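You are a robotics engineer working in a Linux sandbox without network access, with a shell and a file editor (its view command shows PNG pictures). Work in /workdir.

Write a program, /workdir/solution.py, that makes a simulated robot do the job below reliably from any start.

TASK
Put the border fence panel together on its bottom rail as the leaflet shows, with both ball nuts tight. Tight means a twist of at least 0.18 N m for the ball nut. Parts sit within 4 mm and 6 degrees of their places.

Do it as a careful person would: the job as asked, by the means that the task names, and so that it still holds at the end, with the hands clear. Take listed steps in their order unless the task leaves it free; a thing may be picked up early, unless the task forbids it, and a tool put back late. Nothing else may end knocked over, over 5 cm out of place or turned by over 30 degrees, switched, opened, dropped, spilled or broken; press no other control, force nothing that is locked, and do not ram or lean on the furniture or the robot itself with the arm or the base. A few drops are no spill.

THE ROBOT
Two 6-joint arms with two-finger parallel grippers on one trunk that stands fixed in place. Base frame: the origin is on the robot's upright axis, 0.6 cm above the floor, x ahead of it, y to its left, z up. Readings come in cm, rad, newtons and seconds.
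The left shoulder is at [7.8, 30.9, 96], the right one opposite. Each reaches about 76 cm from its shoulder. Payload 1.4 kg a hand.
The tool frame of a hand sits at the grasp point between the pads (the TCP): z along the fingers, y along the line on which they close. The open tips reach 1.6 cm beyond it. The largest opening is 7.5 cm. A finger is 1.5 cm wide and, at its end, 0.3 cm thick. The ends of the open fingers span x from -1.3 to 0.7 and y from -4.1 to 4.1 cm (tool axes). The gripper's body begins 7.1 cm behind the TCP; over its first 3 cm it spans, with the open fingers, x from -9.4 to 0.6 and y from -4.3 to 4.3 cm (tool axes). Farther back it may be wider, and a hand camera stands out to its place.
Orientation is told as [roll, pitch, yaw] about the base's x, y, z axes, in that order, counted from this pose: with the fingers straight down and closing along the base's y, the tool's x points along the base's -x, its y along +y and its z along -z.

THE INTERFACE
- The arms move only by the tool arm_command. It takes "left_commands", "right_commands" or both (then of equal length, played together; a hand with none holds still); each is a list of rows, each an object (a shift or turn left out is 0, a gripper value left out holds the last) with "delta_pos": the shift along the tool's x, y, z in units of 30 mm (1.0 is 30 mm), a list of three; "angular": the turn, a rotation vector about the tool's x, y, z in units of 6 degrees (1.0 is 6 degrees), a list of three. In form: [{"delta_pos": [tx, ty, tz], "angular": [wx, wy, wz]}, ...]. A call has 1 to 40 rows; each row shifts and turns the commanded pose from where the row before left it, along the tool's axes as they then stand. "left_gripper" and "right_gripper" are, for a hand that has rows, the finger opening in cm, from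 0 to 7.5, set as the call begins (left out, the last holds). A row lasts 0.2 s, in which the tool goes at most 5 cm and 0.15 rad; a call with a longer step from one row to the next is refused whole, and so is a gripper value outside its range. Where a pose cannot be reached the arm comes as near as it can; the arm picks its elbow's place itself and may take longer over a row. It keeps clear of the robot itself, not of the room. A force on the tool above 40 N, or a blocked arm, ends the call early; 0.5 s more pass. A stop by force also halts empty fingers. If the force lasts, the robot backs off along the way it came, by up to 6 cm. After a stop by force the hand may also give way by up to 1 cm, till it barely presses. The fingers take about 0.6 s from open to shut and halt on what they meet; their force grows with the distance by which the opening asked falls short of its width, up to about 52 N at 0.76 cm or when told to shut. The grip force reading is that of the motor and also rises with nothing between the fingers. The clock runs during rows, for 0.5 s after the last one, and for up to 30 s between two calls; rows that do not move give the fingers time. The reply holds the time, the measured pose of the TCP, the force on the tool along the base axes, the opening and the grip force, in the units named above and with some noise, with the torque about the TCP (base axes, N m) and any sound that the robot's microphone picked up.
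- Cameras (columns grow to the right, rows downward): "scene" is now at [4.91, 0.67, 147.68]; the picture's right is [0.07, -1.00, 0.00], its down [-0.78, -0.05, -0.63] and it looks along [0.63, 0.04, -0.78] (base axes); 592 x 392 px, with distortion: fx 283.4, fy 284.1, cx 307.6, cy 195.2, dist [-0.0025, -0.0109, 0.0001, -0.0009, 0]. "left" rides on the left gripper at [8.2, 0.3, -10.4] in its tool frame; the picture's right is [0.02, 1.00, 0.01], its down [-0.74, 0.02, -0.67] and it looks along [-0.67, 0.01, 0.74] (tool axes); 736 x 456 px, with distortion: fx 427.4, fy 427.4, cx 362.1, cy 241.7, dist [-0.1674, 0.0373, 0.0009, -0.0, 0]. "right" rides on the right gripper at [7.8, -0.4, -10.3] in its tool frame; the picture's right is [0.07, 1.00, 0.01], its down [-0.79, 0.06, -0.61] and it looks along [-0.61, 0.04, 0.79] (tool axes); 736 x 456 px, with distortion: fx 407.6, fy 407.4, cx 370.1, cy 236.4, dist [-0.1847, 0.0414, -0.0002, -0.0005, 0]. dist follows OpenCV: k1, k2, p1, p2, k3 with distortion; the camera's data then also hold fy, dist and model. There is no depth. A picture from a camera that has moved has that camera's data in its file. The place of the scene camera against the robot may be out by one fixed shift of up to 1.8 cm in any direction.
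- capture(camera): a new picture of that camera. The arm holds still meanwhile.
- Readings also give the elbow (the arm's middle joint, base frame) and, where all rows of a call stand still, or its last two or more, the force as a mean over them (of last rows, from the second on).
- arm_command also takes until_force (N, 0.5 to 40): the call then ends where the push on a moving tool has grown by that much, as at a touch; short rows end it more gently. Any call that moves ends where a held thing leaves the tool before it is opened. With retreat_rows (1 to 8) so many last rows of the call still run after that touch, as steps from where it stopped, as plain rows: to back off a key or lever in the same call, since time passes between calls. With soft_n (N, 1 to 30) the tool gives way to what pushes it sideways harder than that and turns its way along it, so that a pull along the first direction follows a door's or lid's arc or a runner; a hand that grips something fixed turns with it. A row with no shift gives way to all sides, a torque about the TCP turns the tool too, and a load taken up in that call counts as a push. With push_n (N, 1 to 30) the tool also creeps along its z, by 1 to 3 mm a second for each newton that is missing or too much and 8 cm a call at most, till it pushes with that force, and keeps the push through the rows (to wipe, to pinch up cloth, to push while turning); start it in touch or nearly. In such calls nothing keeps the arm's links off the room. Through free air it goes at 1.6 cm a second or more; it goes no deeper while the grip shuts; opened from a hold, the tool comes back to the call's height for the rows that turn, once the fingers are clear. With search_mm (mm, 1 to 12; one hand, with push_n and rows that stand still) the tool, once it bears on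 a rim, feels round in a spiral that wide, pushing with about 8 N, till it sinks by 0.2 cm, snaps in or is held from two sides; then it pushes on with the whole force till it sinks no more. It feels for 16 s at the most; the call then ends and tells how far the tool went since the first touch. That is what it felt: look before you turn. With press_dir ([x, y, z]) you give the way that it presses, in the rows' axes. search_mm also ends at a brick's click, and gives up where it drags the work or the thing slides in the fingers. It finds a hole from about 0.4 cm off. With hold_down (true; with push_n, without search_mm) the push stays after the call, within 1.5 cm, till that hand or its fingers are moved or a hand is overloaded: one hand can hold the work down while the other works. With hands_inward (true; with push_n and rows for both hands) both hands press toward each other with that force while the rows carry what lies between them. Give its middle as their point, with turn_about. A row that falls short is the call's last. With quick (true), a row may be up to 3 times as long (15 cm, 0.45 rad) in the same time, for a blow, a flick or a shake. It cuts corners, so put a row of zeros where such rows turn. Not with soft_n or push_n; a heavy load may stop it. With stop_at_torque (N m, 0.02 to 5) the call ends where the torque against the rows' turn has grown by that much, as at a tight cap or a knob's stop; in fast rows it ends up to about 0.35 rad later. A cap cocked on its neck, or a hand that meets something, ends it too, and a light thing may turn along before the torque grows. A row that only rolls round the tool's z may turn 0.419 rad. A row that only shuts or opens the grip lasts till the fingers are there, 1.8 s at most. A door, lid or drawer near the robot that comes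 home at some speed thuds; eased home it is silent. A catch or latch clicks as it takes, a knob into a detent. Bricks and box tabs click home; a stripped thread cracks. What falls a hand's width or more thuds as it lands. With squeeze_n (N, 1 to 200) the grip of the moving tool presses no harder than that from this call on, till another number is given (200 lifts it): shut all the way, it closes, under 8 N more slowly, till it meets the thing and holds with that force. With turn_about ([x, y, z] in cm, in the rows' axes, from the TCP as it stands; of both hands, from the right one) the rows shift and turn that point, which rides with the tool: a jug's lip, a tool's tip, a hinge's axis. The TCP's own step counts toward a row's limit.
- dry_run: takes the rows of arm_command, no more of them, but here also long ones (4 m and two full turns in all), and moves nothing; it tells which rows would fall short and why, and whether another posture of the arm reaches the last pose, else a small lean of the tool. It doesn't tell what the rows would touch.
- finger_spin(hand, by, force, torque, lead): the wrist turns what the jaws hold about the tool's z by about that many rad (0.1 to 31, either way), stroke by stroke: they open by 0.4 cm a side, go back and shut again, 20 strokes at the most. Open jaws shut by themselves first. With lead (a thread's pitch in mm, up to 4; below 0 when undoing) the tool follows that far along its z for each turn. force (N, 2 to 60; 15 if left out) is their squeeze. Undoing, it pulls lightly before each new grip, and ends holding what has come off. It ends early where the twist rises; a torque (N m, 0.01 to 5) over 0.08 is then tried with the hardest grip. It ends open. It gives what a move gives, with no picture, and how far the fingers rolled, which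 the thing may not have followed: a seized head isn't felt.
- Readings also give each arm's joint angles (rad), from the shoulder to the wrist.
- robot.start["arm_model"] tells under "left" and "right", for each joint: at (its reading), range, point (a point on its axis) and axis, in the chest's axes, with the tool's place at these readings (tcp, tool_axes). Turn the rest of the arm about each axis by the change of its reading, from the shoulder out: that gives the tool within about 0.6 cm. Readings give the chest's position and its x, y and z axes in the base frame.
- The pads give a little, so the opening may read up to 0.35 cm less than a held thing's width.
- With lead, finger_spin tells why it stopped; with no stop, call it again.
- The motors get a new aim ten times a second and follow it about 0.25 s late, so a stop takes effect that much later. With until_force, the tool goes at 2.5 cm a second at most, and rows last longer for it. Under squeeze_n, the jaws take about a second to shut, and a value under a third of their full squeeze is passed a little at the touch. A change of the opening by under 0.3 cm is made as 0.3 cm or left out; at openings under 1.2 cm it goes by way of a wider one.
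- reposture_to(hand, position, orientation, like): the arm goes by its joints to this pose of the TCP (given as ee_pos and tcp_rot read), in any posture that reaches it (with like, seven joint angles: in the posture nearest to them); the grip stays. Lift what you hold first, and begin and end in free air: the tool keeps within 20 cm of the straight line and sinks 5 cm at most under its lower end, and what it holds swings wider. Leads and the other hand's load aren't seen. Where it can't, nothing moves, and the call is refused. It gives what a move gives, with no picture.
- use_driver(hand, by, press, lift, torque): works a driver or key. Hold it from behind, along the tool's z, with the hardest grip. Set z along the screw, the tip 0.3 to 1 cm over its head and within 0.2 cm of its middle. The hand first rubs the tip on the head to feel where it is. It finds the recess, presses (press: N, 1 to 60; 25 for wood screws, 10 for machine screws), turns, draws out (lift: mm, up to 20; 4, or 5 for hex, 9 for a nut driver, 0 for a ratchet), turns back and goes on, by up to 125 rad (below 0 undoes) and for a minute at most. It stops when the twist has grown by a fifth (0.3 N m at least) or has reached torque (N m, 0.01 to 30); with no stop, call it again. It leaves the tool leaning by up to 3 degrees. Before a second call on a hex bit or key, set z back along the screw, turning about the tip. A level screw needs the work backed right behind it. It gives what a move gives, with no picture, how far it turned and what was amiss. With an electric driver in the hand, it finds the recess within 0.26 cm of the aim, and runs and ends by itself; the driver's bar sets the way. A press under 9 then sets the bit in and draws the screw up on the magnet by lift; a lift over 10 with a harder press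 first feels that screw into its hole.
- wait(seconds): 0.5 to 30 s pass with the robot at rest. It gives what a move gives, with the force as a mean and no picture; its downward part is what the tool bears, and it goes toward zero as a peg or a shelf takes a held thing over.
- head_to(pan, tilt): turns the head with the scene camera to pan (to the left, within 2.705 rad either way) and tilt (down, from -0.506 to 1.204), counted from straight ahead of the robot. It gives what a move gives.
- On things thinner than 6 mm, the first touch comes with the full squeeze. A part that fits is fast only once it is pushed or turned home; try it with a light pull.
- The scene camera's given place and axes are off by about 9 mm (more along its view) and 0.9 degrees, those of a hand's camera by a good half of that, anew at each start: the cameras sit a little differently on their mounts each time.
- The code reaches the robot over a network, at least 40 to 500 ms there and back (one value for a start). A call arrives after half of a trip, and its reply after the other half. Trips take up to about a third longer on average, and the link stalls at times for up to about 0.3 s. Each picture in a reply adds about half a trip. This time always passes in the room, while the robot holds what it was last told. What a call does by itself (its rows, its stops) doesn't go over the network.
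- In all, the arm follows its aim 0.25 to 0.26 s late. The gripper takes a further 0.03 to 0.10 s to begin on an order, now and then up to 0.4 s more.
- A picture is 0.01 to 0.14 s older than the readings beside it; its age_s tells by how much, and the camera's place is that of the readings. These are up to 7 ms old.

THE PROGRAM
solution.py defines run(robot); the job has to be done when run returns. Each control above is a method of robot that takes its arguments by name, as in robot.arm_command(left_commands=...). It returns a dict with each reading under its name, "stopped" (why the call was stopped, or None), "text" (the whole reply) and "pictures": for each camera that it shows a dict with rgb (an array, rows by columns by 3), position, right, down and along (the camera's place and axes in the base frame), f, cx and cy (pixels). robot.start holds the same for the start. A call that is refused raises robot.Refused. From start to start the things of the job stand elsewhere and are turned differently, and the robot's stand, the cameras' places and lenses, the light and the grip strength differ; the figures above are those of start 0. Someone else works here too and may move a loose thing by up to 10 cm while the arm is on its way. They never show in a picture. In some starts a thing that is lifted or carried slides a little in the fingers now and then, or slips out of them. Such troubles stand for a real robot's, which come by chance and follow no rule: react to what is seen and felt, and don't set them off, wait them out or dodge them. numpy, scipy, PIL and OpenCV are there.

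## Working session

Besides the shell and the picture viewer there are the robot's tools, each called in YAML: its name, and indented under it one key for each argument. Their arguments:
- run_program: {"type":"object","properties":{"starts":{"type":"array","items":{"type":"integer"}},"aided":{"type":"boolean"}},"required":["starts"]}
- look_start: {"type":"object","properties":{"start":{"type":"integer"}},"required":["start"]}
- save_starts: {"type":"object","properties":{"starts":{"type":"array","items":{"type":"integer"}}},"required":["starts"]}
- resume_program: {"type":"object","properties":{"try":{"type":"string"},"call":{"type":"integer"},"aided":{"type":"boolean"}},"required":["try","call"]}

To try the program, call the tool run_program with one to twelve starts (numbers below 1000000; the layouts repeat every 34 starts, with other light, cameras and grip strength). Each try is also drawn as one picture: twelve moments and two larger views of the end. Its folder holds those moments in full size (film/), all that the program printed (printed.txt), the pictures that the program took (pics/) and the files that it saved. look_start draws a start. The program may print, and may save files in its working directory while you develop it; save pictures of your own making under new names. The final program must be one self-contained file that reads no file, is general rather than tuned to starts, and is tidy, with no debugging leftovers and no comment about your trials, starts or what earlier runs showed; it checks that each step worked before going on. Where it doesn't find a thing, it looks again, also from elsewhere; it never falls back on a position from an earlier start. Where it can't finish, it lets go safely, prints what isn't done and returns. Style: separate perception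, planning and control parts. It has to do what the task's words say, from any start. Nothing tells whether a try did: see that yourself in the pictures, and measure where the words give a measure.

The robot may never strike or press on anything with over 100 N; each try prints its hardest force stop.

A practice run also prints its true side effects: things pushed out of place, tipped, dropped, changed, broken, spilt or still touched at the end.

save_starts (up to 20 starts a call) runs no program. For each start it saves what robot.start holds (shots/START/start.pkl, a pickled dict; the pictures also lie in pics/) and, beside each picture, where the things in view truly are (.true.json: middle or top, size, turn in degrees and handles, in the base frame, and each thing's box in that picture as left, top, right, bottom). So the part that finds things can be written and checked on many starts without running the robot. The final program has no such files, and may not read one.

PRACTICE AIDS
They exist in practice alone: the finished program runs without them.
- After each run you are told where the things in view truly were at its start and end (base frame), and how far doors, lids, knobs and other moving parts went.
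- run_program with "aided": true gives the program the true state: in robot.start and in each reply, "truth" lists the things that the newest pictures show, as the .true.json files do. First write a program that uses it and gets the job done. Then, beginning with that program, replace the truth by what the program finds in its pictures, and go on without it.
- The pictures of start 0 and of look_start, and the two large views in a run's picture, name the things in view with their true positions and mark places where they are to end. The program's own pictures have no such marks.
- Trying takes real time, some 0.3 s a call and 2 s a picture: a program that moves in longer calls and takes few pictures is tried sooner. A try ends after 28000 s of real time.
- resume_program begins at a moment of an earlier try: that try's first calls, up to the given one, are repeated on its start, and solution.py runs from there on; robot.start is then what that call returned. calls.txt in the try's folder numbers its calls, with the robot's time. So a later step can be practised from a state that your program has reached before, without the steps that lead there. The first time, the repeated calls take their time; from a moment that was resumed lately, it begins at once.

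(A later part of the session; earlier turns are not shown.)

```bash
cd /workdir/dev/src; cat 50* 55*
```

```text
# =============================================================================
# Planning: room to move, and paths through it
# =============================================================================

JOINT_LEVERS = np.array([55, 50, 40, 25, 22, 12])
TRAVEL_MARGIN = 2.4


def cargo_spheres(kind, size, in_tool):
    """Rows of x, y, z and radius that cover a part which has this pose in the tool."""
    spheres = []
    for low, high in kind.shape.boxes * size:
        half = (high - low) / 2
        radius = 0.95 * norm(np.sort(half)[:2])
        reach = np.eye(3)[half.argmax()] * max(half.max() - 0.7 * radius, 0)
        for share in np.linspace(-1, 1, int(1.5 * norm(reach) / radius) + 2):
            spheres.append((*apply(in_tool, (low + high) / 2 + share * reach), radius))
    return np.array(spheres)


class Room:
    """What one arm has to keep clear of. Each box has a factor on the margin that it needs."""

    def __init__(self, world, arm, without=(), partner=True):
        self.arm = arm
        boxes = [(np.eye(4), (-50, -150, 0), (200, 150, world.bench), 0.35)]
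        boxes += [(np.eye(4), low, high, 1.5) for low, high in ROBOT_BODY.boxes]
        boxes += [(world.table.pose, *box, 0.5) for box in world.clutter]
        for part in world.parts:
            if part not in without and part.parent is not arm:
                for low, high in part.shape.boxes * part.size:
                    is_support = part.kind is BOTTOM_RAIL or (part.kind in (RACK, BOARD) and low[2] == 0)
                    boxes.append((part.pose, low, high, 0.35 if is_support else 1.0))
        frames, lows, highs, cares = (np.array(column, np.float32) for column in zip(*boxes))
        to_local = inverse(frames @ shift(*(lows + highs).T / 2)).astype(np.float32)
        self.to_local, self.halves, self.cares = to_local[:, :3], (highs - lows)[..., None] / 2, cares[:, None]
        self.balls = np.array([(6, 30 * side, 94, 6.0) for side in SIDES.values()])
        if partner:
            other = world.other(arm)
            self.add_arm(other, other.joints, other.opening)

    def add_arm(self, arm, joints, opening):
        self.balls = np.r_[self.balls, np.column_stack(arm.spheres(joints, opening))]

    def box_distances(self, points):
        """Rows: boxes. Columns: points."""
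        local = self.to_local @ np.vstack([points.T, np.ones(len(points))]).astype(np.float32)
        outside = np.maximum(np.abs(local, out=local) - self.halves, 0, out=local)
        return np.sqrt(np.einsum("bin,bin->bn", outside, outside))

    def gaps(self, points, radii, least_care=0.0):
        """The clearance of each sphere, divided by the factor of what is nearest."""
        to_boxes = (self.box_distances(points) - radii) / np.maximum(self.cares, least_care)
        to_balls = (cdist(points, self.balls[:, :3]) - self.balls[:, 3]).min(axis=1) - radii
        return np.minimum(to_boxes.min(axis=0), to_balls / 2)

    def ease(self, joints, opening, cargo=None, travelling=False):
        """For each row of joint angles, the clearance as a share of the margin that is wanted."""
        if len(joints) > 60:
            return np.concatenate([self.ease(some, opening, cargo, travelling) for some in np.array_split(joints, 2)])
        centres, radii = self.arm.spheres(joints, opening, cargo)
        first = len(LINK_SPHERES)
        gaps = self.gaps(centres.reshape(-1, 3), np.tile(radii, len(joints)), 0.8 * travelling).reshape(len(joints), -1)
        own = (norm(centres[:, first:, None] - centres[:, None, :4]) - radii[:4]).min(axis=2) - radii[first:]
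        gaps[:, first:] = np.minimum(gaps[:, first:], own)
        if travelling:
            return gaps[:, 2:].min(axis=1) / TRAVEL_MARGIN
        wanted = np.minimum(0.4 + 0.08 * norm(centres[0] - self.arm.links(joints[0])[6, :3, 3]) - 0.04 * opening, 2.0)
        return (gaps / wanted)[:, 2:].min(axis=1)


class PathFinder:
    """Bidirectional random trees in joint space. Long parts are carried nearly level."""

    def __init__(self, world, arm, goal, demand=1.0):
        self.arm, self.room, self.demand = arm, Room(world, arm), demand
        self.ends = np.array([arm.joints, goal])
        self.cargo = self.upright = None
        if arm.load:
            in_tool = arm.load.local
            self.cargo = cargo_spheres(arm.load.kind, world.size, in_tool)
            if arm.load.kind in (*BARS, TOP_RAIL):
                self.upright = in_tool[:3, 2]
                self.most_lean = self.leans(self.ends).max() + 0.4
        self.end_ease = self.room.ease(self.ends, arm.opening, self.cargo, True)
        self.least_room = min(0.03, joint_room(self.ends).min() - 0.001)

    def leans(self, joints):
        return np.arccos(np.clip(self.arm.links(joints)[:, 6, 2, :3] @ self.upright, -1, 1))

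    def allows(self, joints):
        good = joint_room(joints) >= self.least_room
        if self.upright is not None:
            good &= self.leans(joints) < self.most_lean
        if good.any():
            from_ends = norm((joints[good, None] - self.ends) * JOINT_LEVERS)
            needed = np.minimum(1, (self.end_ease - 0.1 + 0.05 * from_ends).min(axis=1))
            ease = self.room.ease(joints[good], self.arm.opening, self.cargo, True)
            good[good] = ease >= np.minimum(needed, needed * self.demand)
        return good

    def advance(self, start, goal):
        """The farthest allowed point on the straight way, and whether that is the goal."""
        way = np.linspace(start, goal, int(norm((goal - start) * JOINT_LEVERS) / 1.5) + 3)
        for first in range(1, len(way), 15):
            good = self.allows(way[first:first + 15])
            if not good.all():
                return way[max(first + good.argmin() - 2, 0)], False
        return goal, True

    def shorten(self, path):
        for _ in range(2):
            rest = [point for a, b in zip(path, path[1:]) for point in np.linspace(a, b, 4)[1:]]
            path = path[:1]
            while rest:
                index = next((k for k in range(len(rest) - 1, 0, -1) if self.advance(path[-1], rest[k])[1]), 0)
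                path, rest = path + [rest[index]], rest[index + 1:]
            path.reverse()
        return path

    def find(self):
        """Joint angles from the present ones to the goal, or None."""
        start, goal = self.ends
        if self.advance(start, goal)[1]:
            return [start, goal]
        random = np.random.default_rng(0)
        samples = start + random.uniform(-0.2, 1.2, (1500, 1)).clip(0, 1) * (goal - start)
        samples += random.normal(0, 1, samples.shape) * random.uniform(3, 22, (len(samples), 1)) / JOINT_LEVERS
        trees = [[[start]], [[goal]]]
        batches = (batch[self.allows(batch)] for batch in np.split(samples, 30))
        for count, sample in enumerate(itertools.islice(itertools.chain.from_iterable(batches), 200)):
            for tree in trees[::-1 if count % 2 else 1]:
                branch = min(tree, key=lambda each: norm((each[-1] - sample) * JOINT_LEVERS))
                sample, joined = self.advance(branch[-1], sample)
                tree.append(branch + [sample])
            if joined:
                return self.shorten(trees[0][-1] + trees[1][-1][-2::-1])
        return None


def plan_path(world, arm, goal):
    return PathFinder(world, arm, goal).find() or PathFinder(world, arm, goal, 0.5).find()


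# =============================================================================
# Planning: grasps, and moves from one place to another
# =============================================================================

TILTS = np.arange(-50, 101, 6) * DEG
FINGERTIP = 1.62

# Where a part may be gripped: x and z on the part, and the drawback of that spot.
GRIP_SPOTS = {
    SHOE: [(0, 0.6, 0)],
    PLAIN: [(0, 18.2, 0.2), (0, 16.5, 0.1), (0, 14.0, 0), (0, 10.5, 0)],
    TWISTED: [(0, 20.2, 0.2), (0, 18.5, 0.1), (0, 16.8, 0)],
    POST: [(0, 14.8, 0.1), (0, 13.0, 0), (0, 10.5, 0)],
    TOP_RAIL: [(x, 0.4, (x / 5) ** 2) for x in (0, -2, 2, -4, 4, -6, 6)],
    NUT: [(0, BALL_HEIGHT, 0)],
    FINIAL: [(0, 1.2, 0)],
}


@dataclass
class Station:
    """A pose of a part, and how far the part moves straight up or down there."""
    pose: np.ndarray
    rise: float


@dataclass
class Move:
    """One pick and place. The hold is the tool's pose in the part's axes."""
    part: Part
    arm: Arm
    hold: np.ndarray
    target: Station
    cost: float


def grip_opening(world, kind):
    return kind.width * world.size + 1.6


def possible_holds(world, kind, place):
    """Tool poses in the axes of a part that has this pose, and their drawbacks."""
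    if kind is NUT:
        across = [turn(Z, yaw)[:3, 1] for yaw in np.arange(0, 360, 15) * DEG]
    else:
        across = [sign * place[:3, axis] for axis in ((Y,) if kind is TOP_RAIL else (X, Y)) for sign in (1, -1)]
    holds, drawbacks = [], []
    for closing, (x, z, drawback) in itertools.product(across, GRIP_SPOTS[kind]):
        if abs(closing[2]) < 0.6:
            spot = apply(place, np.array([x, 0, z]) * world.size)
            height = spot[2] - (place[2, 3] if kind is SHOE else world.support(spot))
            depth = np.clip(FINGERTIP + 0.25 - height, 0.4, 1.3)
            lift = np.maximum((FINGERTIP - depth) * np.cos(TILTS) + 0.45 * np.abs(np.sin(TILTS)) + 0.2 - height, 0)
            front = unit(np.cross(UP, closing))
            upright = pose(np.c_[front, closing, np.cross(front, closing)], spot)
            holds.append(inverse(place) @ shift(z=lift) @ upright @ turn(Y, -TILTS) @ shift(z=-depth))
            drawbacks.append(drawback + 0.1 * (TILTS - 0.5) ** 2)
    holds, drawbacks = np.concatenate(holds), np.concatenate(drawbacks)
    if kind is NUT:
        askew = np.abs(holds[:, 2, 1])
        return holds[askew < 0.6], (drawbacks + 3 * askew)[askew < 0.6]
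    return holds, drawbacks


def standoff(kind, tools):
    """The poses from which the open hand comes to these grasps, and to which it withdraws."""
    if kind in BARS:
        return tools @ shift(z=-4.5)
    return shift(z=2.5 if kind is FINIAL else 1.5) @ tools @ shift(z=-3.0)


def swung(tool, point, axis, angles):
    """The tool pose turned by each of the angles about an axis through a point."""
    swings = np.array([from_twist(np.r_[0, 0, 0, angle * axis]) for angle in angles])
    return shift(*point) @ swings @ shift(*-point) @ tool


def spiral(tool, point, radius, swing):
    """Tool poses that spiral out from this one and back, swinging about the upright through a point."""
    rows = np.arange(1, 25)
    growth = np.minimum(rows / 17, (rows[-1] - rows) / 5).clip(0, 1)
    offsets = shift(radius * growth * np.cos(1.0 * rows), radius * growth * np.sin(1.0 * rows))
    return offsets @ swung(tool, point, UP, swing * growth * np.sin(0.6 * rows))


def corner_first(tool, point, diagonal):
    """Tool poses that dip one corner of a blunt foot into its hole, slide it home and set it upright."""
    rows = np.arange(20)
    along = np.interp(rows, (4, 10), (-0.4, 0.05))
    height = np.interp(rows, (0, 4, 12, 19), (0.7, 0, 0, -0.4))
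    tilt = np.interp(rows, (10, 17), (0.13, 0))
    return shift(*(np.outer(diagonal, along) + np.outer(UP, height))) @ swung(tool, point, np.cross(UP, diagonal), tilt)


class MovePlanner:
    """Chooses the arm, the grasp and, where one move will not do, a stopover for a part."""

    def __init__(self, world, part):
        self.world, self.part, self.kind = world, part, part.kind
        self.rooms = {arm: Room(world, arm, [part], partner=False) for arm in world.arms.values()}

    def costs(self, arm, tools, rises, rough):
        """How awkward it is to work at these tool poses; rough leaves out the obstacles."""
        away = standoff(self.kind, tools)
        above = shift(z=rises) @ tools
        joints = arm.solve(np.stack([tools, away, above, (tools + away) / 2, (tools + above) / 2], axis=1))
        room = joint_room(joints).min(axis=1)
        costs = np.where(room > 0.015, 2 * np.maximum(1 - room / 0.2, 0) ** 2, np.inf)
        costs += np.nan_to_num(0.5 * joints[:, 0, 4] ** 4)
        for key in range(0 if rough else joints.shape[1]):
            alive = np.isfinite(costs)
            if alive.any():
                ease = self.rooms[arm].ease(joints[alive, key], grip_opening(self.world, self.kind))
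                costs[alive] += np.where(ease > 0.3, 3 * np.maximum(1 - ease / 1.3, 0) ** 2, np.inf)
        return costs

    def best_move(self, source, targets, rough=False):
        holds, drawbacks = possible_holds(self.world, self.kind, source.pose)
        places, rises = np.array([each.pose for each in targets]), [each.rise for each in targets]
        moves = []
        for arm in self.rooms:
            first = drawbacks + self.costs(arm, source.pose @ holds, source.rise, rough)
            usable = np.flatnonzero(np.isfinite(first))
            if len(usable):
                tools = (places[:, None] @ holds[usable]).reshape(-1, 4, 4)
                total = self.costs(arm, tools, np.repeat(rises, len(usable)), rough).reshape(len(targets), -1)
                total += first[usable]
                target, hold = np.unravel_index(total.argmin(), total.shape)
                moves.append(Move(self.part, arm, holds[usable[hold]], targets[target], total[target, hold]))
        return min((move for move in moves if np.isfinite(move.cost)), key=lambda move: move.cost, default=None)


# =============================================================================
# Planning: where to look from
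# =============================================================================

@dataclass
class Mate:
    """A point on a carried part, and the point on another part that it has to meet."""
    part: Part
    point: tuple
    base: Part
    base_point: tuple

    @property
    def here(self):
        return self.part.point(*self.point)

    @property
    def there(self):
        return self.base.point(*self.base_point)

    @property
    def doubt(self):
        """How ill known the sideways gap between the two points is."""
        covariance = self.part.world.doubt(self.part, self.base, self.here)
        return np.sqrt(np.linalg.eigvalsh(covariance[:2, :2])[-1])


@dataclass(eq=False)
class Seat:
    """Where the leaflet wants a part: along the bottom rail, and with its foot this high over the bench."""
    kind: Kind
    x: float
    z: float


def stages_of(world, part, seat, place):
    """The groups of mates that a part meets, one after the other, on its way down to this pose."""
    def tops(*kinds):
        bases = [base for base in world.of_kind(*kinds) if base.seat and (seat.kind is TOP_RAIL or base.seat.x == seat.x)]
        return [Mate(part, (round(place[:3, 0] @ world.rail.pose[:3, 0]) * (base.seat.x - seat.x), 0, 0),
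                     base, (0, 0, base.shape.extent[2])) for base in bases]

    into_rail = [Mate(part, (0, 0, 0), world.rail, (seat.x, 0, RAIL_TOP))]
    stages = {SHOE: [into_rail], PLAIN: [tops(SHOE), into_rail], TWISTED: [tops(SHOE), into_rail], POST: [into_rail],
              TOP_RAIL: [tops(TWISTED), tops(PLAIN), tops(POST)], NUT: [tops(POST)], FINIAL: [tops(PLAIN, TWISTED)]}
    return [mates for mates in stages[seat.kind] if mates]


def view_points(world, arm, target, distances, count=40, bearing=None):
    """Free joint angles, the handiest first, at which the arm's camera looks past its fingers at a point."""
    random, tries, room = np.random.default_rng(), 6000, Room(world, arm)
    rays = unit(np.c_[random.uniform(-0.55, 0.55, tries), random.uniform(-0.36, -0.05, tries), np.ones(tries)])
    in_camera = rays * random.uniform(*distances, (tries, 1))
    fingers = Screen([(inverse(arm.camera.local), hand_shape(FULL_OPENING).slabs, 1.0)])
    in_tool = apply(arm.camera.local, in_camera[~fingers.hides(in_camera)])
    yaws, tilts, rolls = random.uniform((-2.6, -0.5, -0.3), (2.6, 1.3, 0.3), (len(in_tool), 3)).T
    tools = shift(*target) @ tool_axes(yaws, tilts) @ turn(Z, rolls) @ shift(*-in_tool.T)
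    joints, to_eyes = arm.solve(tools), (tools @ arm.camera.local)[:, :3, 3] - target
    usable = (joint_room(joints) > 0.08) & (np.abs(joints[:, 4]) < 1.15)
    if bearing is not None:
        usable &= bearing(unit(to_eyes))
    usable[usable] = room.gaps(tools[usable, :3, 3], 3.0) > TRAVEL_MARGIN
    usable[usable] = ~world.screen(shift(*target), None, [arm, *world.parts]).hides(to_eyes[usable])
    joints = joints[usable][:5 * count]
    if len(joints):
        joints = joints[room.ease(joints, FULL_OPENING, travelling=True) > 1.05][:count]
    return joints[np.argsort(norm((joints - arm.joints) * JOINT_LEVERS))]


def sight(world, arm, joints, part, about):
    """Information that a picture would give on a part's twist, in world axes about a point."""
    eye = arm.links(joints)[6] @ arm.camera.local
    seen = inverse(eye) @ part.pose
    information = OutlineFitter(arm.lens, part.shape, seen, world.size, np.eye(7),
                                world.screen(eye, arm, [part])).promise()
    information = np.linalg.solve(np.eye(6) + information @ fit_floor(seen, part.shape)[:6, :6], information)
    carry = adjoint(inverse(part.pose) @ shift(*about))
    return carry.T @ information @ carry


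def views_of_mate(world, arm, mate):
    """Joint angles from which a picture tells much about a mate's gap, the best first."""
    rows = adjoint(shift(*-mate.here) @ mate.part.pose) @ world.relative_rows(mate.part, mate.base)
    known = np.linalg.inv(rows @ world.covariance @ rows.T + np.diag(np.square([0.05] * 3 + [0.001] * 3)))
    steady = np.diag(1 / np.square([0.2] * 3 + [0.004] * 3))

    def drawback(joints):
        of_part, of_base = (sight(world, arm, joints, each, mate.here) for each in (mate.part, mate.base))
        gained = of_part - of_part @ np.linalg.solve(of_part + of_base + steady, of_part)
        doubt = np.sqrt(np.trace(np.linalg.inv(known + gained)[:2, :2]))
        return doubt * (1 + 0.002 * norm((joints - arm.joints) * JOINT_LEVERS))

    target = (mate.here + mate.there) / 2
    return sorted(view_points(world, arm, target, (16, 40), bearing=lambda way: way[:, 2] > 0.15), key=drawback)


def views_of_part(world, arm, part, distances, bearing=None):
    """Joint angles from which the arm's camera sees a part, the best first."""

    def drawback(joints):
        seen = np.trace(sight(world, arm, joints, part, part.centre)[:3, :3])
        return -np.sqrt(seen) / (1 + 0.004 * norm((joints - arm.joints) * JOINT_LEVERS))

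    return sorted(view_points(world, arm, part.centre, distances, 20, bearing), key=drawback)


class Search:
    """Chooses views that show the suspects, and the spots of the bench that no hand has looked at."""

    def __init__(self, world, scene, clue=None):
        self.world, self.spots = world, bench_grid(world, 2.5) + UP
        self.spots = self.spots[world.inside_bench(self.spots) > 1]
        self.spots = self.spots[Room(world, None, world.suspects, False).gaps(self.spots + 0.5 * UP, 1.2, 1) > 0]
        self.weights = np.where(world.in_view(scene, world.head.pose, None, self.spots), 0.05, 1.0)
        middle, reach = (world.rail.centre, 40) if clue is None else (clue, 18)
        self.weights *= np.exp(-0.5 * (norm((self.spots - middle)[:, :2]) / reach) ** 2)
        self.weights *= apply(inverse(world.rail.pose), self.spots)[:, 1] < 28
        self.urgency = {}

    def _shown(self, arm, eye):
        in_view = self.world.in_view(arm.lens, eye, arm, self.spots)
        return in_view & (norm(self.spots - eye[:3, 3]) < CLOSE_VIEW - 3)

    def _merit(self, arm, joints):
        world, eye = self.world, arm.links(joints)[6] @ arm.camera.local
        merit = self.weights @ self._shown(arm, eye)
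        for part, urgency in self.urgency.items():
            way = eye[:3, 3] - part.centre
            nearness = np.clip((CLOSE_VIEW - norm(way)) / 10, 0, 1)
            if nearness and (part.certainty == SUSPECT or unit(way) @ part.first_bearing < NEW_SIDE - 0.01):
                merit += urgency * nearness * world.share_in_view(arm.lens, eye, arm, part) ** 3
        return merit / (1 + 0.002 * norm((joints - arm.joints) * JOINT_LEVERS))

    def next_views(self):
        """An arm and its view points, the best first, for the place that is most in need of a look."""
        self.urgency = {part: self.urgency.get(part, 30.0) for part in self.world.parts if part.certainty < SURE}
        nearby = cdist(self.spots, self.spots) < 8
        best = (nearby @ self.weights).argmax()
        suspect = max(self.urgency, key=self.urgency.get, default=None)
        target = suspect.centre if suspect and self.urgency[suspect] > nearby[best] @ self.weights else self.spots[best]
        arm = min(self.world.arms.values(), key=lambda each: norm(each.foot.pose[:3, 3] - target))
        views = view_points(self.world, arm, target, (20, 38), 30, lambda way: way[:, 2] > 0.45)
        views = sorted(views, key=lambda joints: -self._merit(arm, joints))
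        self.weights[norm(self.spots - target) < 8] *= 0.5
        for part in self.urgency:
            self.urgency[part] *= 0.5 if norm(part.centre - target) < 1 else 1
        return arm, views

    def note_view(self, arm):
        self.weights[self._shown(arm, arm.camera.pose)] *= 0.15
```

```bash
cd /workdir/dev/src; cat 60* 65* 70* 80*
```

```text
# =============================================================================
# Control: moving the arms
# =============================================================================

ROW_SHIFT, ROW_TURN, MOST_ROWS = 3.0, 6 * DEG, 40
FRICTION = np.array([0.005, 0.0045, 0.003, 0.005, 0.0075, 0.007])
FRICTION_UNDER_LOAD = np.array([0, 0.001, 0.0014, 0.003, 0.003, 0])
SMALLEST_STEP = np.array([0.0025, 0.004, 0.005, 0.006, 0.007, 0.006])
STEP_NOISE = np.array([0.0012, 0.002, 0.0025, 0.0025, 0.0022, 0.0022])
COMPLIANCE = 1 / np.array([80, 80, 80, 10, 10, 10])
JOINT_SETS = np.array(list(itertools.product((0, 1), repeat=6)))[1:]


class Setback(Exception):
    """A step did not work out; it may be tried again."""


def row_lengths(way):
    """The steps between joint angles, as shares of what one row can do."""
    rows = inverse(forward(way[:-1])) @ forward(way[1:])
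    return np.maximum(norm(rows[:, :3, 3]) / 4, Rotation.from_matrix(rows[:, :3, :3]).magnitude() / 0.15)


class Trail:
    """Learns how far each joint rests behind its command: by friction, by a load and by an offset."""

    def __init__(self, arm):
        self.arm = arm
        self.gains = np.tile([1.0, 1.0, 0.0], (6, 1))
        self.covariance = np.tile(np.diag(np.square([0.4, 0.3, 0.003])), (6, 1, 1))
        self.ways = np.zeros(6)

    def terms(self, joints, ways):
        borne, load = np.zeros(6), self.arm.load
        if load:
            links = link_frames(joints)
            centre = apply(links[6] @ load.local, load.shape.centre)
            borne = joint_twists(links, shift(*centre))[2] * 0.0981 * load.kind.mass * load.world.size ** 3
        friction = FRICTION + FRICTION_UNDER_LOAD * np.abs(gravity_torques(joints) - borne)
        return np.c_[ways * friction, borne * COMPLIANCE, np.ones(6)]

    def lead(self, joints, ways):
        return (self.terms(joints, ways) * self.gains).sum(axis=1)

    def learn(self, moved):
        terms = self.terms(self.arm.joints, self.ways) * moved[:, None]
        cross = np.einsum("jab,jb->ja", self.covariance, terms)
        variance = (cross * terms).sum(axis=1) + 0.003 ** 2
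        miss = self.arm.command - self.arm.joints - (terms * self.gains).sum(axis=1)
        self.gains += cross * (np.clip(miss, -3 * np.sqrt(variance), 3 * np.sqrt(variance)) / variance)[:, None]
        self.gains[:, 0] = self.gains[:, 0].clip(0.3, 3.0)
        self.covariance -= cross[:, :, None] * cross[:, None] / variance[:, None, None]
        self.covariance += np.diag(np.square([0.03, 0.02, 0.0002]))

    def forget_offset(self):
        self.gains[:, 2] = self.covariance[:, 2] = self.covariance[:, :, 2] = 0
        self.covariance[:, 2, 2] = 0.01 ** 2


class Driver:
    """Turns wished poses into rows for the robot, and keeps the arms' readings fresh."""

    def __init__(self, robot, world):
        self.robot, self.world = robot, world
        self.trails = {arm: Trail(arm) for arm in world.arms.values()}
        self.is_still = True

    def call(self, name, **arguments):
        try:
            reply = getattr(self.robot, name)(**arguments)
        except self.robot.Refused as refusal:
            raise Setback(f"{name} was refused: {refusal}") from refusal
        for arm in self.world.arms.values():
            arm.read(reply)
        return reply

    def play(self, arm, commands, opening=None, **options):
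        """Plays joint commands, one to a row as far as a row goes. Tells whether all were carried out."""
        way = np.vstack([arm.command, commands])
        commands = [command for start, stop, length in zip(way, way[1:], row_lengths(way))
                    for command in np.linspace(start, stop, int(length / 0.97) + 2)[1:]]
        for first in range(0, len(commands), MOST_ROWS):
            some = commands[first:first + MOST_ROWS]
            tools = forward(np.vstack([arm.command, some]))
            steps = [to_twist(step) for step in inverse(tools[:-1]) @ tools[1:]]
            options[f"{arm.name}_commands"] = [
                {"delta_pos": (step[:3] / ROW_SHIFT).tolist(), "angular": (step[3:] / ROW_TURN).tolist()}
                for step in steps]
            if opening is not None:
                options[f"{arm.name}_gripper"] = float(np.clip(opening, 0, FULL_OPENING))
            reply = self.call("arm_command", **options)
            self.is_still, arm.command = np.abs(some[-1] - arm.command).max() < 0.06, np.array(some[-1])
            if reply["stopped"] or "out of reach" in reply["text"]:
                arm.command = arm.joints
                self.trails[arm].forget_offset()
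                return False
        return True

    def follow(self, arm, way, opening=None, free=True, strain=0.0, **options):
        """Leads the joints along a way, with commands that run ahead by what they trail and by the strain."""
        trail, at, commands = self.trails[arm], arm.joints, []
        turned_at = at
        for joints in way:
            moves = np.abs(joints - at) > 0.3 * SMALLEST_STEP
            ways = np.where(moves, np.sign(joints - at), trail.ways)
            turned_at = np.where(ways != trail.ways, at, turned_at)
            trail.ways, at = ways, np.where(moves, joints, at)
            commands.append(joints + trail.lead(joints, ways))
        done = self.play(arm, np.add(commands, strain), opening, **options)
        if done and free:
            trail.learn((arm.joints - turned_at) * trail.ways > 0.003)
        return done

    def travel(self, arm, goal, opening=None):
        """Goes to the joint angles by a free path."""
        path = plan_path(self.world, arm, goal) if np.isfinite(goal).all() else None
        if path is None:
            raise Setback(f"the {arm.name} arm finds no way")
        way = []
        for start, stop in zip(path, path[1:]):
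            for count in itertools.count(2):
                steps = np.minimum(np.minimum(np.arange(count) + 1, np.arange(count)[::-1] + 0.4) / 2.5, 1)
                leg = start + np.r_[0, np.cumsum(steps)][:, None] / steps.sum() * (stop - start)
                if row_lengths(leg).max() < 0.85:
                    break
            way += list(leg[1:])
        if not self.follow(arm, way, opening):
            raise Setback(f"the {arm.name} arm was stopped on its way")

    def glide(self, arm, tool, step=0.7, **options):
        """Goes straight to a tool pose."""
        twist = to_twist(inverse(arm.pose) @ tool)
        count = int(max(norm(twist[:3]) / step, norm(twist[3:]) / 0.06)) + 2
        way = arm.solve(np.array([between(arm.pose, tool, share) for share in np.linspace(0, 1, count + 1)]))
        if joint_room(way).min() < -0.02:
            raise Setback(f"the {arm.name} arm cannot reach that far")
        way += (arm.joints - way[0]) * np.linspace(1, 0, count + 1)[:, None]
        return self.follow(arm, way[1:], **options)

    def settle(self, arm, tool, point, tolerances, tries=8, free=True):
        """Nudges the joints till the tool has the pose, judged in world axes at a point riding on it.

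        A joint that sticks moves only by jumps, so each nudge uses the set of
        joints that is likely to leave the least error.
        """
        trail, riding = self.trails[arm], apply(inverse(arm.pose), point)
        boost = np.zeros(6)
        for attempt in range(tries + 1):
            now = arm.pose
            miss = np.r_[apply(tool, riding) - apply(now, riding), to_twist(tool @ inverse(now))[3:]] / tolerances
            if norm(miss) < 1 + 0.07 * attempt or attempt == tries:
                return norm(miss)
            twists = joint_twists(arm.links(arm.joints), shift(*apply(now, riding))) / np.array(tolerances)[:, None]
            chosen = twists * JOINT_SETS[:, None]
            steps = np.linalg.pinv(chosen) @ miss * JOINT_SETS
            steps = np.sign(steps) * np.clip(np.abs(steps), SMALLEST_STEP, 0.03)
            step = steps[np.argmin(norm(miss - steps @ twists.T) ** 2 + ((chosen * STEP_NOISE) ** 2).sum(axis=(1, 2)))]
            boost *= np.sign(step) == trail.ways
            trail.ways, before = np.where(step != 0, np.sign(step), trail.ways), arm.joints
            resting = np.clip(arm.command - before, trail.lead(before, -0.8), trail.lead(before, 0.8))
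            command = before + np.where(step != 0, step + trail.lead(before, trail.ways) + boost * trail.ways, resting)
            self.play(arm, [(arm.command + command) / 2, command] if norm(step) > 0.02 else [command])
            moved = (arm.joints - before) * np.sign(step) > 0.0015
            boost = np.where(moved, 0, boost + 0.4 * SMALLEST_STEP)
            if free:
                trail.learn(moved)

    def press(self, arm, tools, point, forces):
        """Goes through the tool poses while a point that rides on the tool pushes with these forces (N)."""
        riding, way = apply(inverse(arm.pose), point), arm.solve(tools)
        if joint_room(way).min() < -0.02:
            raise Setback(f"the {arm.name} arm cannot reach that far")
        levers = np.array([joint_twists(arm.links(joints), shift(*apply(tool, riding)))[:3] / 100
                           for joints, tool in zip(way, tools)])
        torques = (levers * np.broadcast_to(forces, (len(way), 3))[..., None]).sum(axis=1)
        self.follow(arm, way, free=False, strain=torques * COMPLIANCE)

    def relax(self, arm):
        """Stops pushing and bearing: the hand gives way to what it holds."""
        trail = self.trails[arm]
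        for _ in range(3):
            slack = arm.joints + trail.gains[:, 2]
            if (np.abs(arm.command - slack) < 0.008 + trail.lead(arm.joints, 1) - trail.lead(arm.joints, 0)).all():
                break
            self.play(arm, [(arm.command + slack) / 2, slack])

    def rest(self, arm):
        """After a long move the joints creep on for a moment."""
        if not self.is_still:
            self.play(arm, [arm.command])

    def grip(self, arm, opening):
        """Sets the fingers and waits till they are at rest."""
        self.play(arm, [arm.command], opening)
        for _ in range(3):
            before = arm.opening
            if opening and abs(before - opening) < 0.3:
                break
            self.play(arm, [arm.command])
            if abs(arm.opening - before) < 0.03:
                break


class Eyes:
    """Takes pictures and brings what they show into the world."""

    def __init__(self, robot, world, driver):
        self.robot, self.world, self.driver = robot, world, driver

    def capture(self, name):
        return Picture(self.robot.capture(camera=name)["pictures"][name])

    def look(self, arm, *wanted):
        """Measures the wanted things, and the near ones, with a hand's camera.

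        Tells for each whether it was seen, or None if it was out of view.
        """
        self.driver.rest(arm)
        world, picture, fits, seen = self.world, self.capture(arm.name), {}, {}
        near = [part for part in world.parts if norm(part.centre - arm.camera.pose[:3, 3]) < CLOSE_VIEW
                and part.certainty and part.kind not in (LEAFLET, BOARD)]
        for thing in dict.fromkeys([world.rail, *wanted, *near]):
            least, upset = (0.5, isinstance(thing, Part)) if thing in wanted else (0.68, 0)
            fits[thing] = world.measure(picture, arm.camera, thing, least, upset)
            seen[thing] = fits[thing] and bool(fits[thing].merit >= least)
        doubtful = []
        for part in near:
            fit = fits[part]
            if fit and part.is_loose and fit.shown > 0.55:
                if fit.merit > 0.68:
                    part.note_sighting(arm.camera)
                elif part.certainty == SEEN:
                    world.forget(part)
                    seen[part] = False
                elif not seen[part]:
                    doubtful.append(part)
        if doubtful or world.missing(*LOOSE_KINDS, certainty=SURE):
            finder = Finder(world, picture, arm.camera)
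            finder.trace_boards(0.8)
            self.search(finder, doubtful)
        return seen

    def search(self, finder, doubtful):
        for part in doubtful:
            if finder.is_gone(part):
                self.world.forget(part)
        finder.find_parts()

    def overview(self):
        """Looks over the whole bench with the head's camera, for what has been moved or is not yet found."""
        world, picture = self.world, self.capture("scene")
        if world.head is None:
            world.head = Frame(world, picture.told_pose, [1.1, 1.1, 1.3, 0.01, 0.01, 0.01])
        for fixture in world.of_kind(BOTTOM_RAIL, RACK, BOARD):
            fit = world.match(picture, world.head, fixture)
            if fit and fit.merit < 0.55:
                world.measure(picture, world.head, fixture, upset=4.0)
        finder = Finder(world, picture, world.head)
        finder.find_fixtures()
        if world.rail:
            fits = {part: world.match(picture, world.head, part) for part in world.parts if part.is_loose}
            self.search(finder, [part for part, fit in fits.items() if not fit or fit.merit < 0.5])
        return picture


# =============================================================================
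# Control: skills
# =============================================================================

PARKED = np.array([0.9, -0.45, 0.15, 1.1, 0, 0])
ROUGH = (0.25, 0.25, 0.3, 0.03, 0.03, 0.03)
GRASPING = (0.13, 0.13, 0.13, 0.02, 0.02, 0.03)
MATING = (0.1, 0.1, 0.35, 0.02, 0.02, 0.035)
SLIP = (0.12, 0.01, 0.12, 0.004, 0.03, 0.004)
NUDGE = (0.15, 0.15, 0.003, 0.0003, 0.0003, 0.01)


def parked(arm):
    return PARKED * (SIDES[arm.name], 1, 1, 1, 1, 1)


class Hands:
    """What the two arms can do with a part."""

    def __init__(self, world, driver, eyes):
        self.world, self.driver, self.eyes = world, driver, eyes

    def park(self, arm):
        if np.abs(parked(arm) - arm.joints).max() > 0.05:
            self.driver.travel(arm, parked(arm))

    def go(self, arm, joints, opening=None):
        """Travels to the joint angles, sending the other arm away if that is in the way."""
        other = self.world.other(arm)
        if np.isfinite(joints).all():
            (centres, radii), (others, sizes) = arm.spheres(joints, arm.opening), other.spheres(other.joints, other.opening)
            if (cdist(centres, others) - radii[:, None] - sizes).min() < 9:
                self.park(other)
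        try:
            self.driver.travel(arm, joints, opening)
        except Setback:
            self.park(other)
            self.driver.travel(arm, joints, opening)

    def go_to_any(self, arm, views):
        """Takes the open hand to the first of the view points that it can get to."""
        for joints in views[:3]:
            with contextlib.suppress(Setback):
                self.driver.travel(arm, joints, FULL_OPENING)
                return True
        return False

    def check_grip(self, arm):
        part = arm.load
        if not -0.5 < arm.opening - part.kind.width * self.world.size < 0.4:
            raise Setback(f"the {part.kind.name} is not in the fingers")

    def pick(self, move, rise):
        arm, part, driver = move.arm, move.part, self.driver
        self.go(arm, arm.solve(standoff(part.kind, part.pose @ move.hold)), grip_opening(self.world, part.kind))
        if not self.eyes.look(arm, part)[part]:
            raise Setback(f"the {part.kind.name} is not where it was")
        grasp = part.pose @ move.hold
        driver.settle(arm, standoff(part.kind, grasp), arm.pose[:3, 3], ROUGH, 3)
        driver.glide(arm, grasp)
        driver.settle(arm, grasp, apply(arm.pose, (0, 0, 1)), GRASPING, 4)
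        driver.grip(arm, 0)
        driver.relax(arm)
        self.world.seize(arm, part)
        self.check_grip(arm)
        self.lift(arm, rise)

    def lift(self, arm, rise):
        """Raises the load, by stages if it comes out of a hole in which it may jam."""
        start = arm.pose
        for height in (1.8, rise) if arm.load.kind in BARS else (rise,):
            self.driver.glide(arm, shift(z=height) @ start, free=height == rise)
            if arm.pose[2, 3] - start[2, 3] < 0.85 * height - 1.1:
                raise Setback(f"the {arm.load.kind.name} does not come up")
        self.check_grip(arm)

    def aim(self, mates, axes, height):
        """The tool pose that holds the carried part, with these axes, so high above where it mates."""
        part = mates[0].part
        place = pose(axes[:3, :3])
        points, targets = np.array([mate.point for mate in mates]), np.array([mate.there for mate in mates])
        if len(mates) > 1:
            run = targets[-1] - targets[0]
            place = turn(Z, wrap(np.arctan2(run[1], run[0]) - heading(place), np.pi)) @ place
        place[:3, 3] = targets.mean(axis=0) + height * UP - apply(place, points.mean(axis=0) * self.world.size)
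        return place @ inverse(part.local)

    def confirm(self, arm, mates, limit):
        """Looks at the mates, with the other hand too if need be, till their gaps are well known."""
        things = dict.fromkeys([mate.base for mate in mates] + [arm.load])
        helper, used = self.world.other(arm), [arm]
        self.eyes.look(arm, *things)
        for _ in range(1 + len(mates)):
            worst = max(mates, key=lambda mate: mate.doubt)
            if worst.doubt < limit or not self.go_to_any(helper, views_of_mate(self.world, helper, worst)):
                break
            self.eyes.look(helper, *things)
            used = [helper]
        return used[0], things

    def engage(self, arm, mates, axes):
        """Lowers the load till its mates have entered each other."""
        driver, part = self.driver, arm.load
        span = max(abs(mate.point[0]) for mate in mates)
        tolerances = np.minimum(MATING, (1, 1, 1, 1, 1, 0.12 / (span + 1)))

        def middle():
            return np.mean([mate.here for mate in mates], axis=0)

        def is_in():
            if part.kind is TOP_RAIL:
                part.loosen(SLIP, arm.pose)
                self.eyes.look(watcher, *things)
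            log('   depth', [mate.here - mate.there for mate in mates], (arm.command - arm.joints - driver.trails[arm].lead(arm.joints, 0)) * 1e3)
            return all(mate.here[2] < mate.there[2] - 0.4 for mate in mates)

        for attempt in range(4):
            if attempt or part.kind is TOP_RAIL or mates[0].doubt > 0.13:
                driver.glide(arm, self.aim(mates, axes, 0.9))
                watcher, things = self.confirm(arm, mates, 0.1 / (1 + attempt))
                log('doubt', mates[0].doubt, rel_truth(part))
            if part.kind is POST:
                diagonal = self.world.rail.pose[:3, :2] @ (np.sign(mates[0].base_point[0]), -(-1) ** attempt) / 2 ** 0.5
                tools = corner_first(self.aim(mates, axes, 0), mates[0].there, diagonal)
                driver.glide(arm, tools[0])
                driver.settle(arm, tools[0], middle(), tolerances, 5)
                driver.press(arm, tools, middle(), np.outer(np.arange(len(tools)) > 6, 1.5 * diagonal)
                             - np.outer(np.arange(len(tools)) > 2, 2 * UP))
            else:
                driver.settle(arm, self.aim(mates, axes, 0.6), middle(), tolerances, 5)
                heights = np.linspace(0.5, -0.5, 6)
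                driver.press(arm, shift(z=heights) @ self.aim(mates, axes, 0), middle(), np.outer(heights < -0.2, -2 * UP))
            if is_in():
                return
            tool = self.aim(mates, axes, -0.4)
            driver.press(arm, spiral(tool, middle(), 0.35, 0.3 / (span + 6)), middle(), -2.5 * UP)
            if is_in():
                return
            part.loosen(SLIP, arm.pose)
            self.world.rail.loosen(NUDGE)
        raise Setback(f"the {part.kind.name} does not go in")

    def let_go(self, arm, spread):
        part = arm.load
        self.driver.relax(arm)
        part.ride_on(self.world.rail if part.seat else None)
        self.driver.grip(arm, grip_opening(self.world, part.kind))
        part.loosen(spread)
        self.world.rail.loosen(NUDGE)
        self.driver.glide(arm, standoff(part.kind, arm.pose), 1.0)


# =============================================================================
# Control: the job
# =============================================================================

class Job:
    def __init__(self, robot):
        self.robot, self.world = robot, World()
        for name in SIDES:
            self.world.arms[name] = Arm(self.world, name, robot.start, robot.start["pictures"][name])
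        self.driver = Driver(robot, self.world)
        self.eyes = Eyes(robot, self.world, self.driver)
        self.hands = Hands(self.world, self.driver, self.eyes)

    def get_bearings(self):
        """Draws the arms in and aside, and finds the fixtures, turning the head if it must."""
        for arm in self.world.arms.values():
            drawn_in = np.r_[arm.joints[0], PARKED[1:]]
            self.driver.follow(arm, np.r_[np.linspace(arm.joints, drawn_in, 8), np.linspace(drawn_in, parked(arm), 14)])
        self.driver.call("wait", seconds=0.5)
        pan, tilt = self.robot.start["head pan, tilt"]
        for aside in (0.3, -0.3, 0):
            scene = self.eyes.overview()
            if not self.world.missing(*FIXTURES):
                return scene
            self.driver.call("head_to", pan=pan + aside, tilt=tilt)
            self.world.head = None
        raise Setback("the bottom rail, the boards and the leaflet are not all to be seen")

    def calibrate(self, arm):
        """Learns the errors of an arm and its camera from views of the rail and of its own fingers."""
        world = self.world
        self.eyes.look(arm, arm)
        for distances in ((28, 38), (20, 30), (18, 28)):
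            last = unit(arm.camera.pose[:3, 3] - world.rail.centre)
            views = views_of_part(world, arm, world.rail, distances, lambda way: (way @ last < 0.88) & (way[:, 2] > 0.55))
            if self.hands.go_to_any(arm, views):
                self.eyes.look(arm, world.rail, arm)

    def search(self, scene, kinds, clue=None, most_views=20):
        """Looks round with the hands till all things of these kinds are found."""
        search = Search(self.world, scene, clue)
        for _ in range(most_views):
            if self.world.missing(*kinds, certainty=SURE):
                arm, views = search.next_views()
                if self.hands.go_to_any(arm, views):
                    self.eyes.look(arm)
                    search.note_view(arm)
                else:
                    self.hands.park(self.world.other(arm))

    def prepare(self):
        scene = self.get_bearings()
        for arm in self.world.arms.values():
            self.hands.park(self.world.other(arm))
            self.calibrate(arm)
        self.search(scene, LOOSE_KINDS)
```

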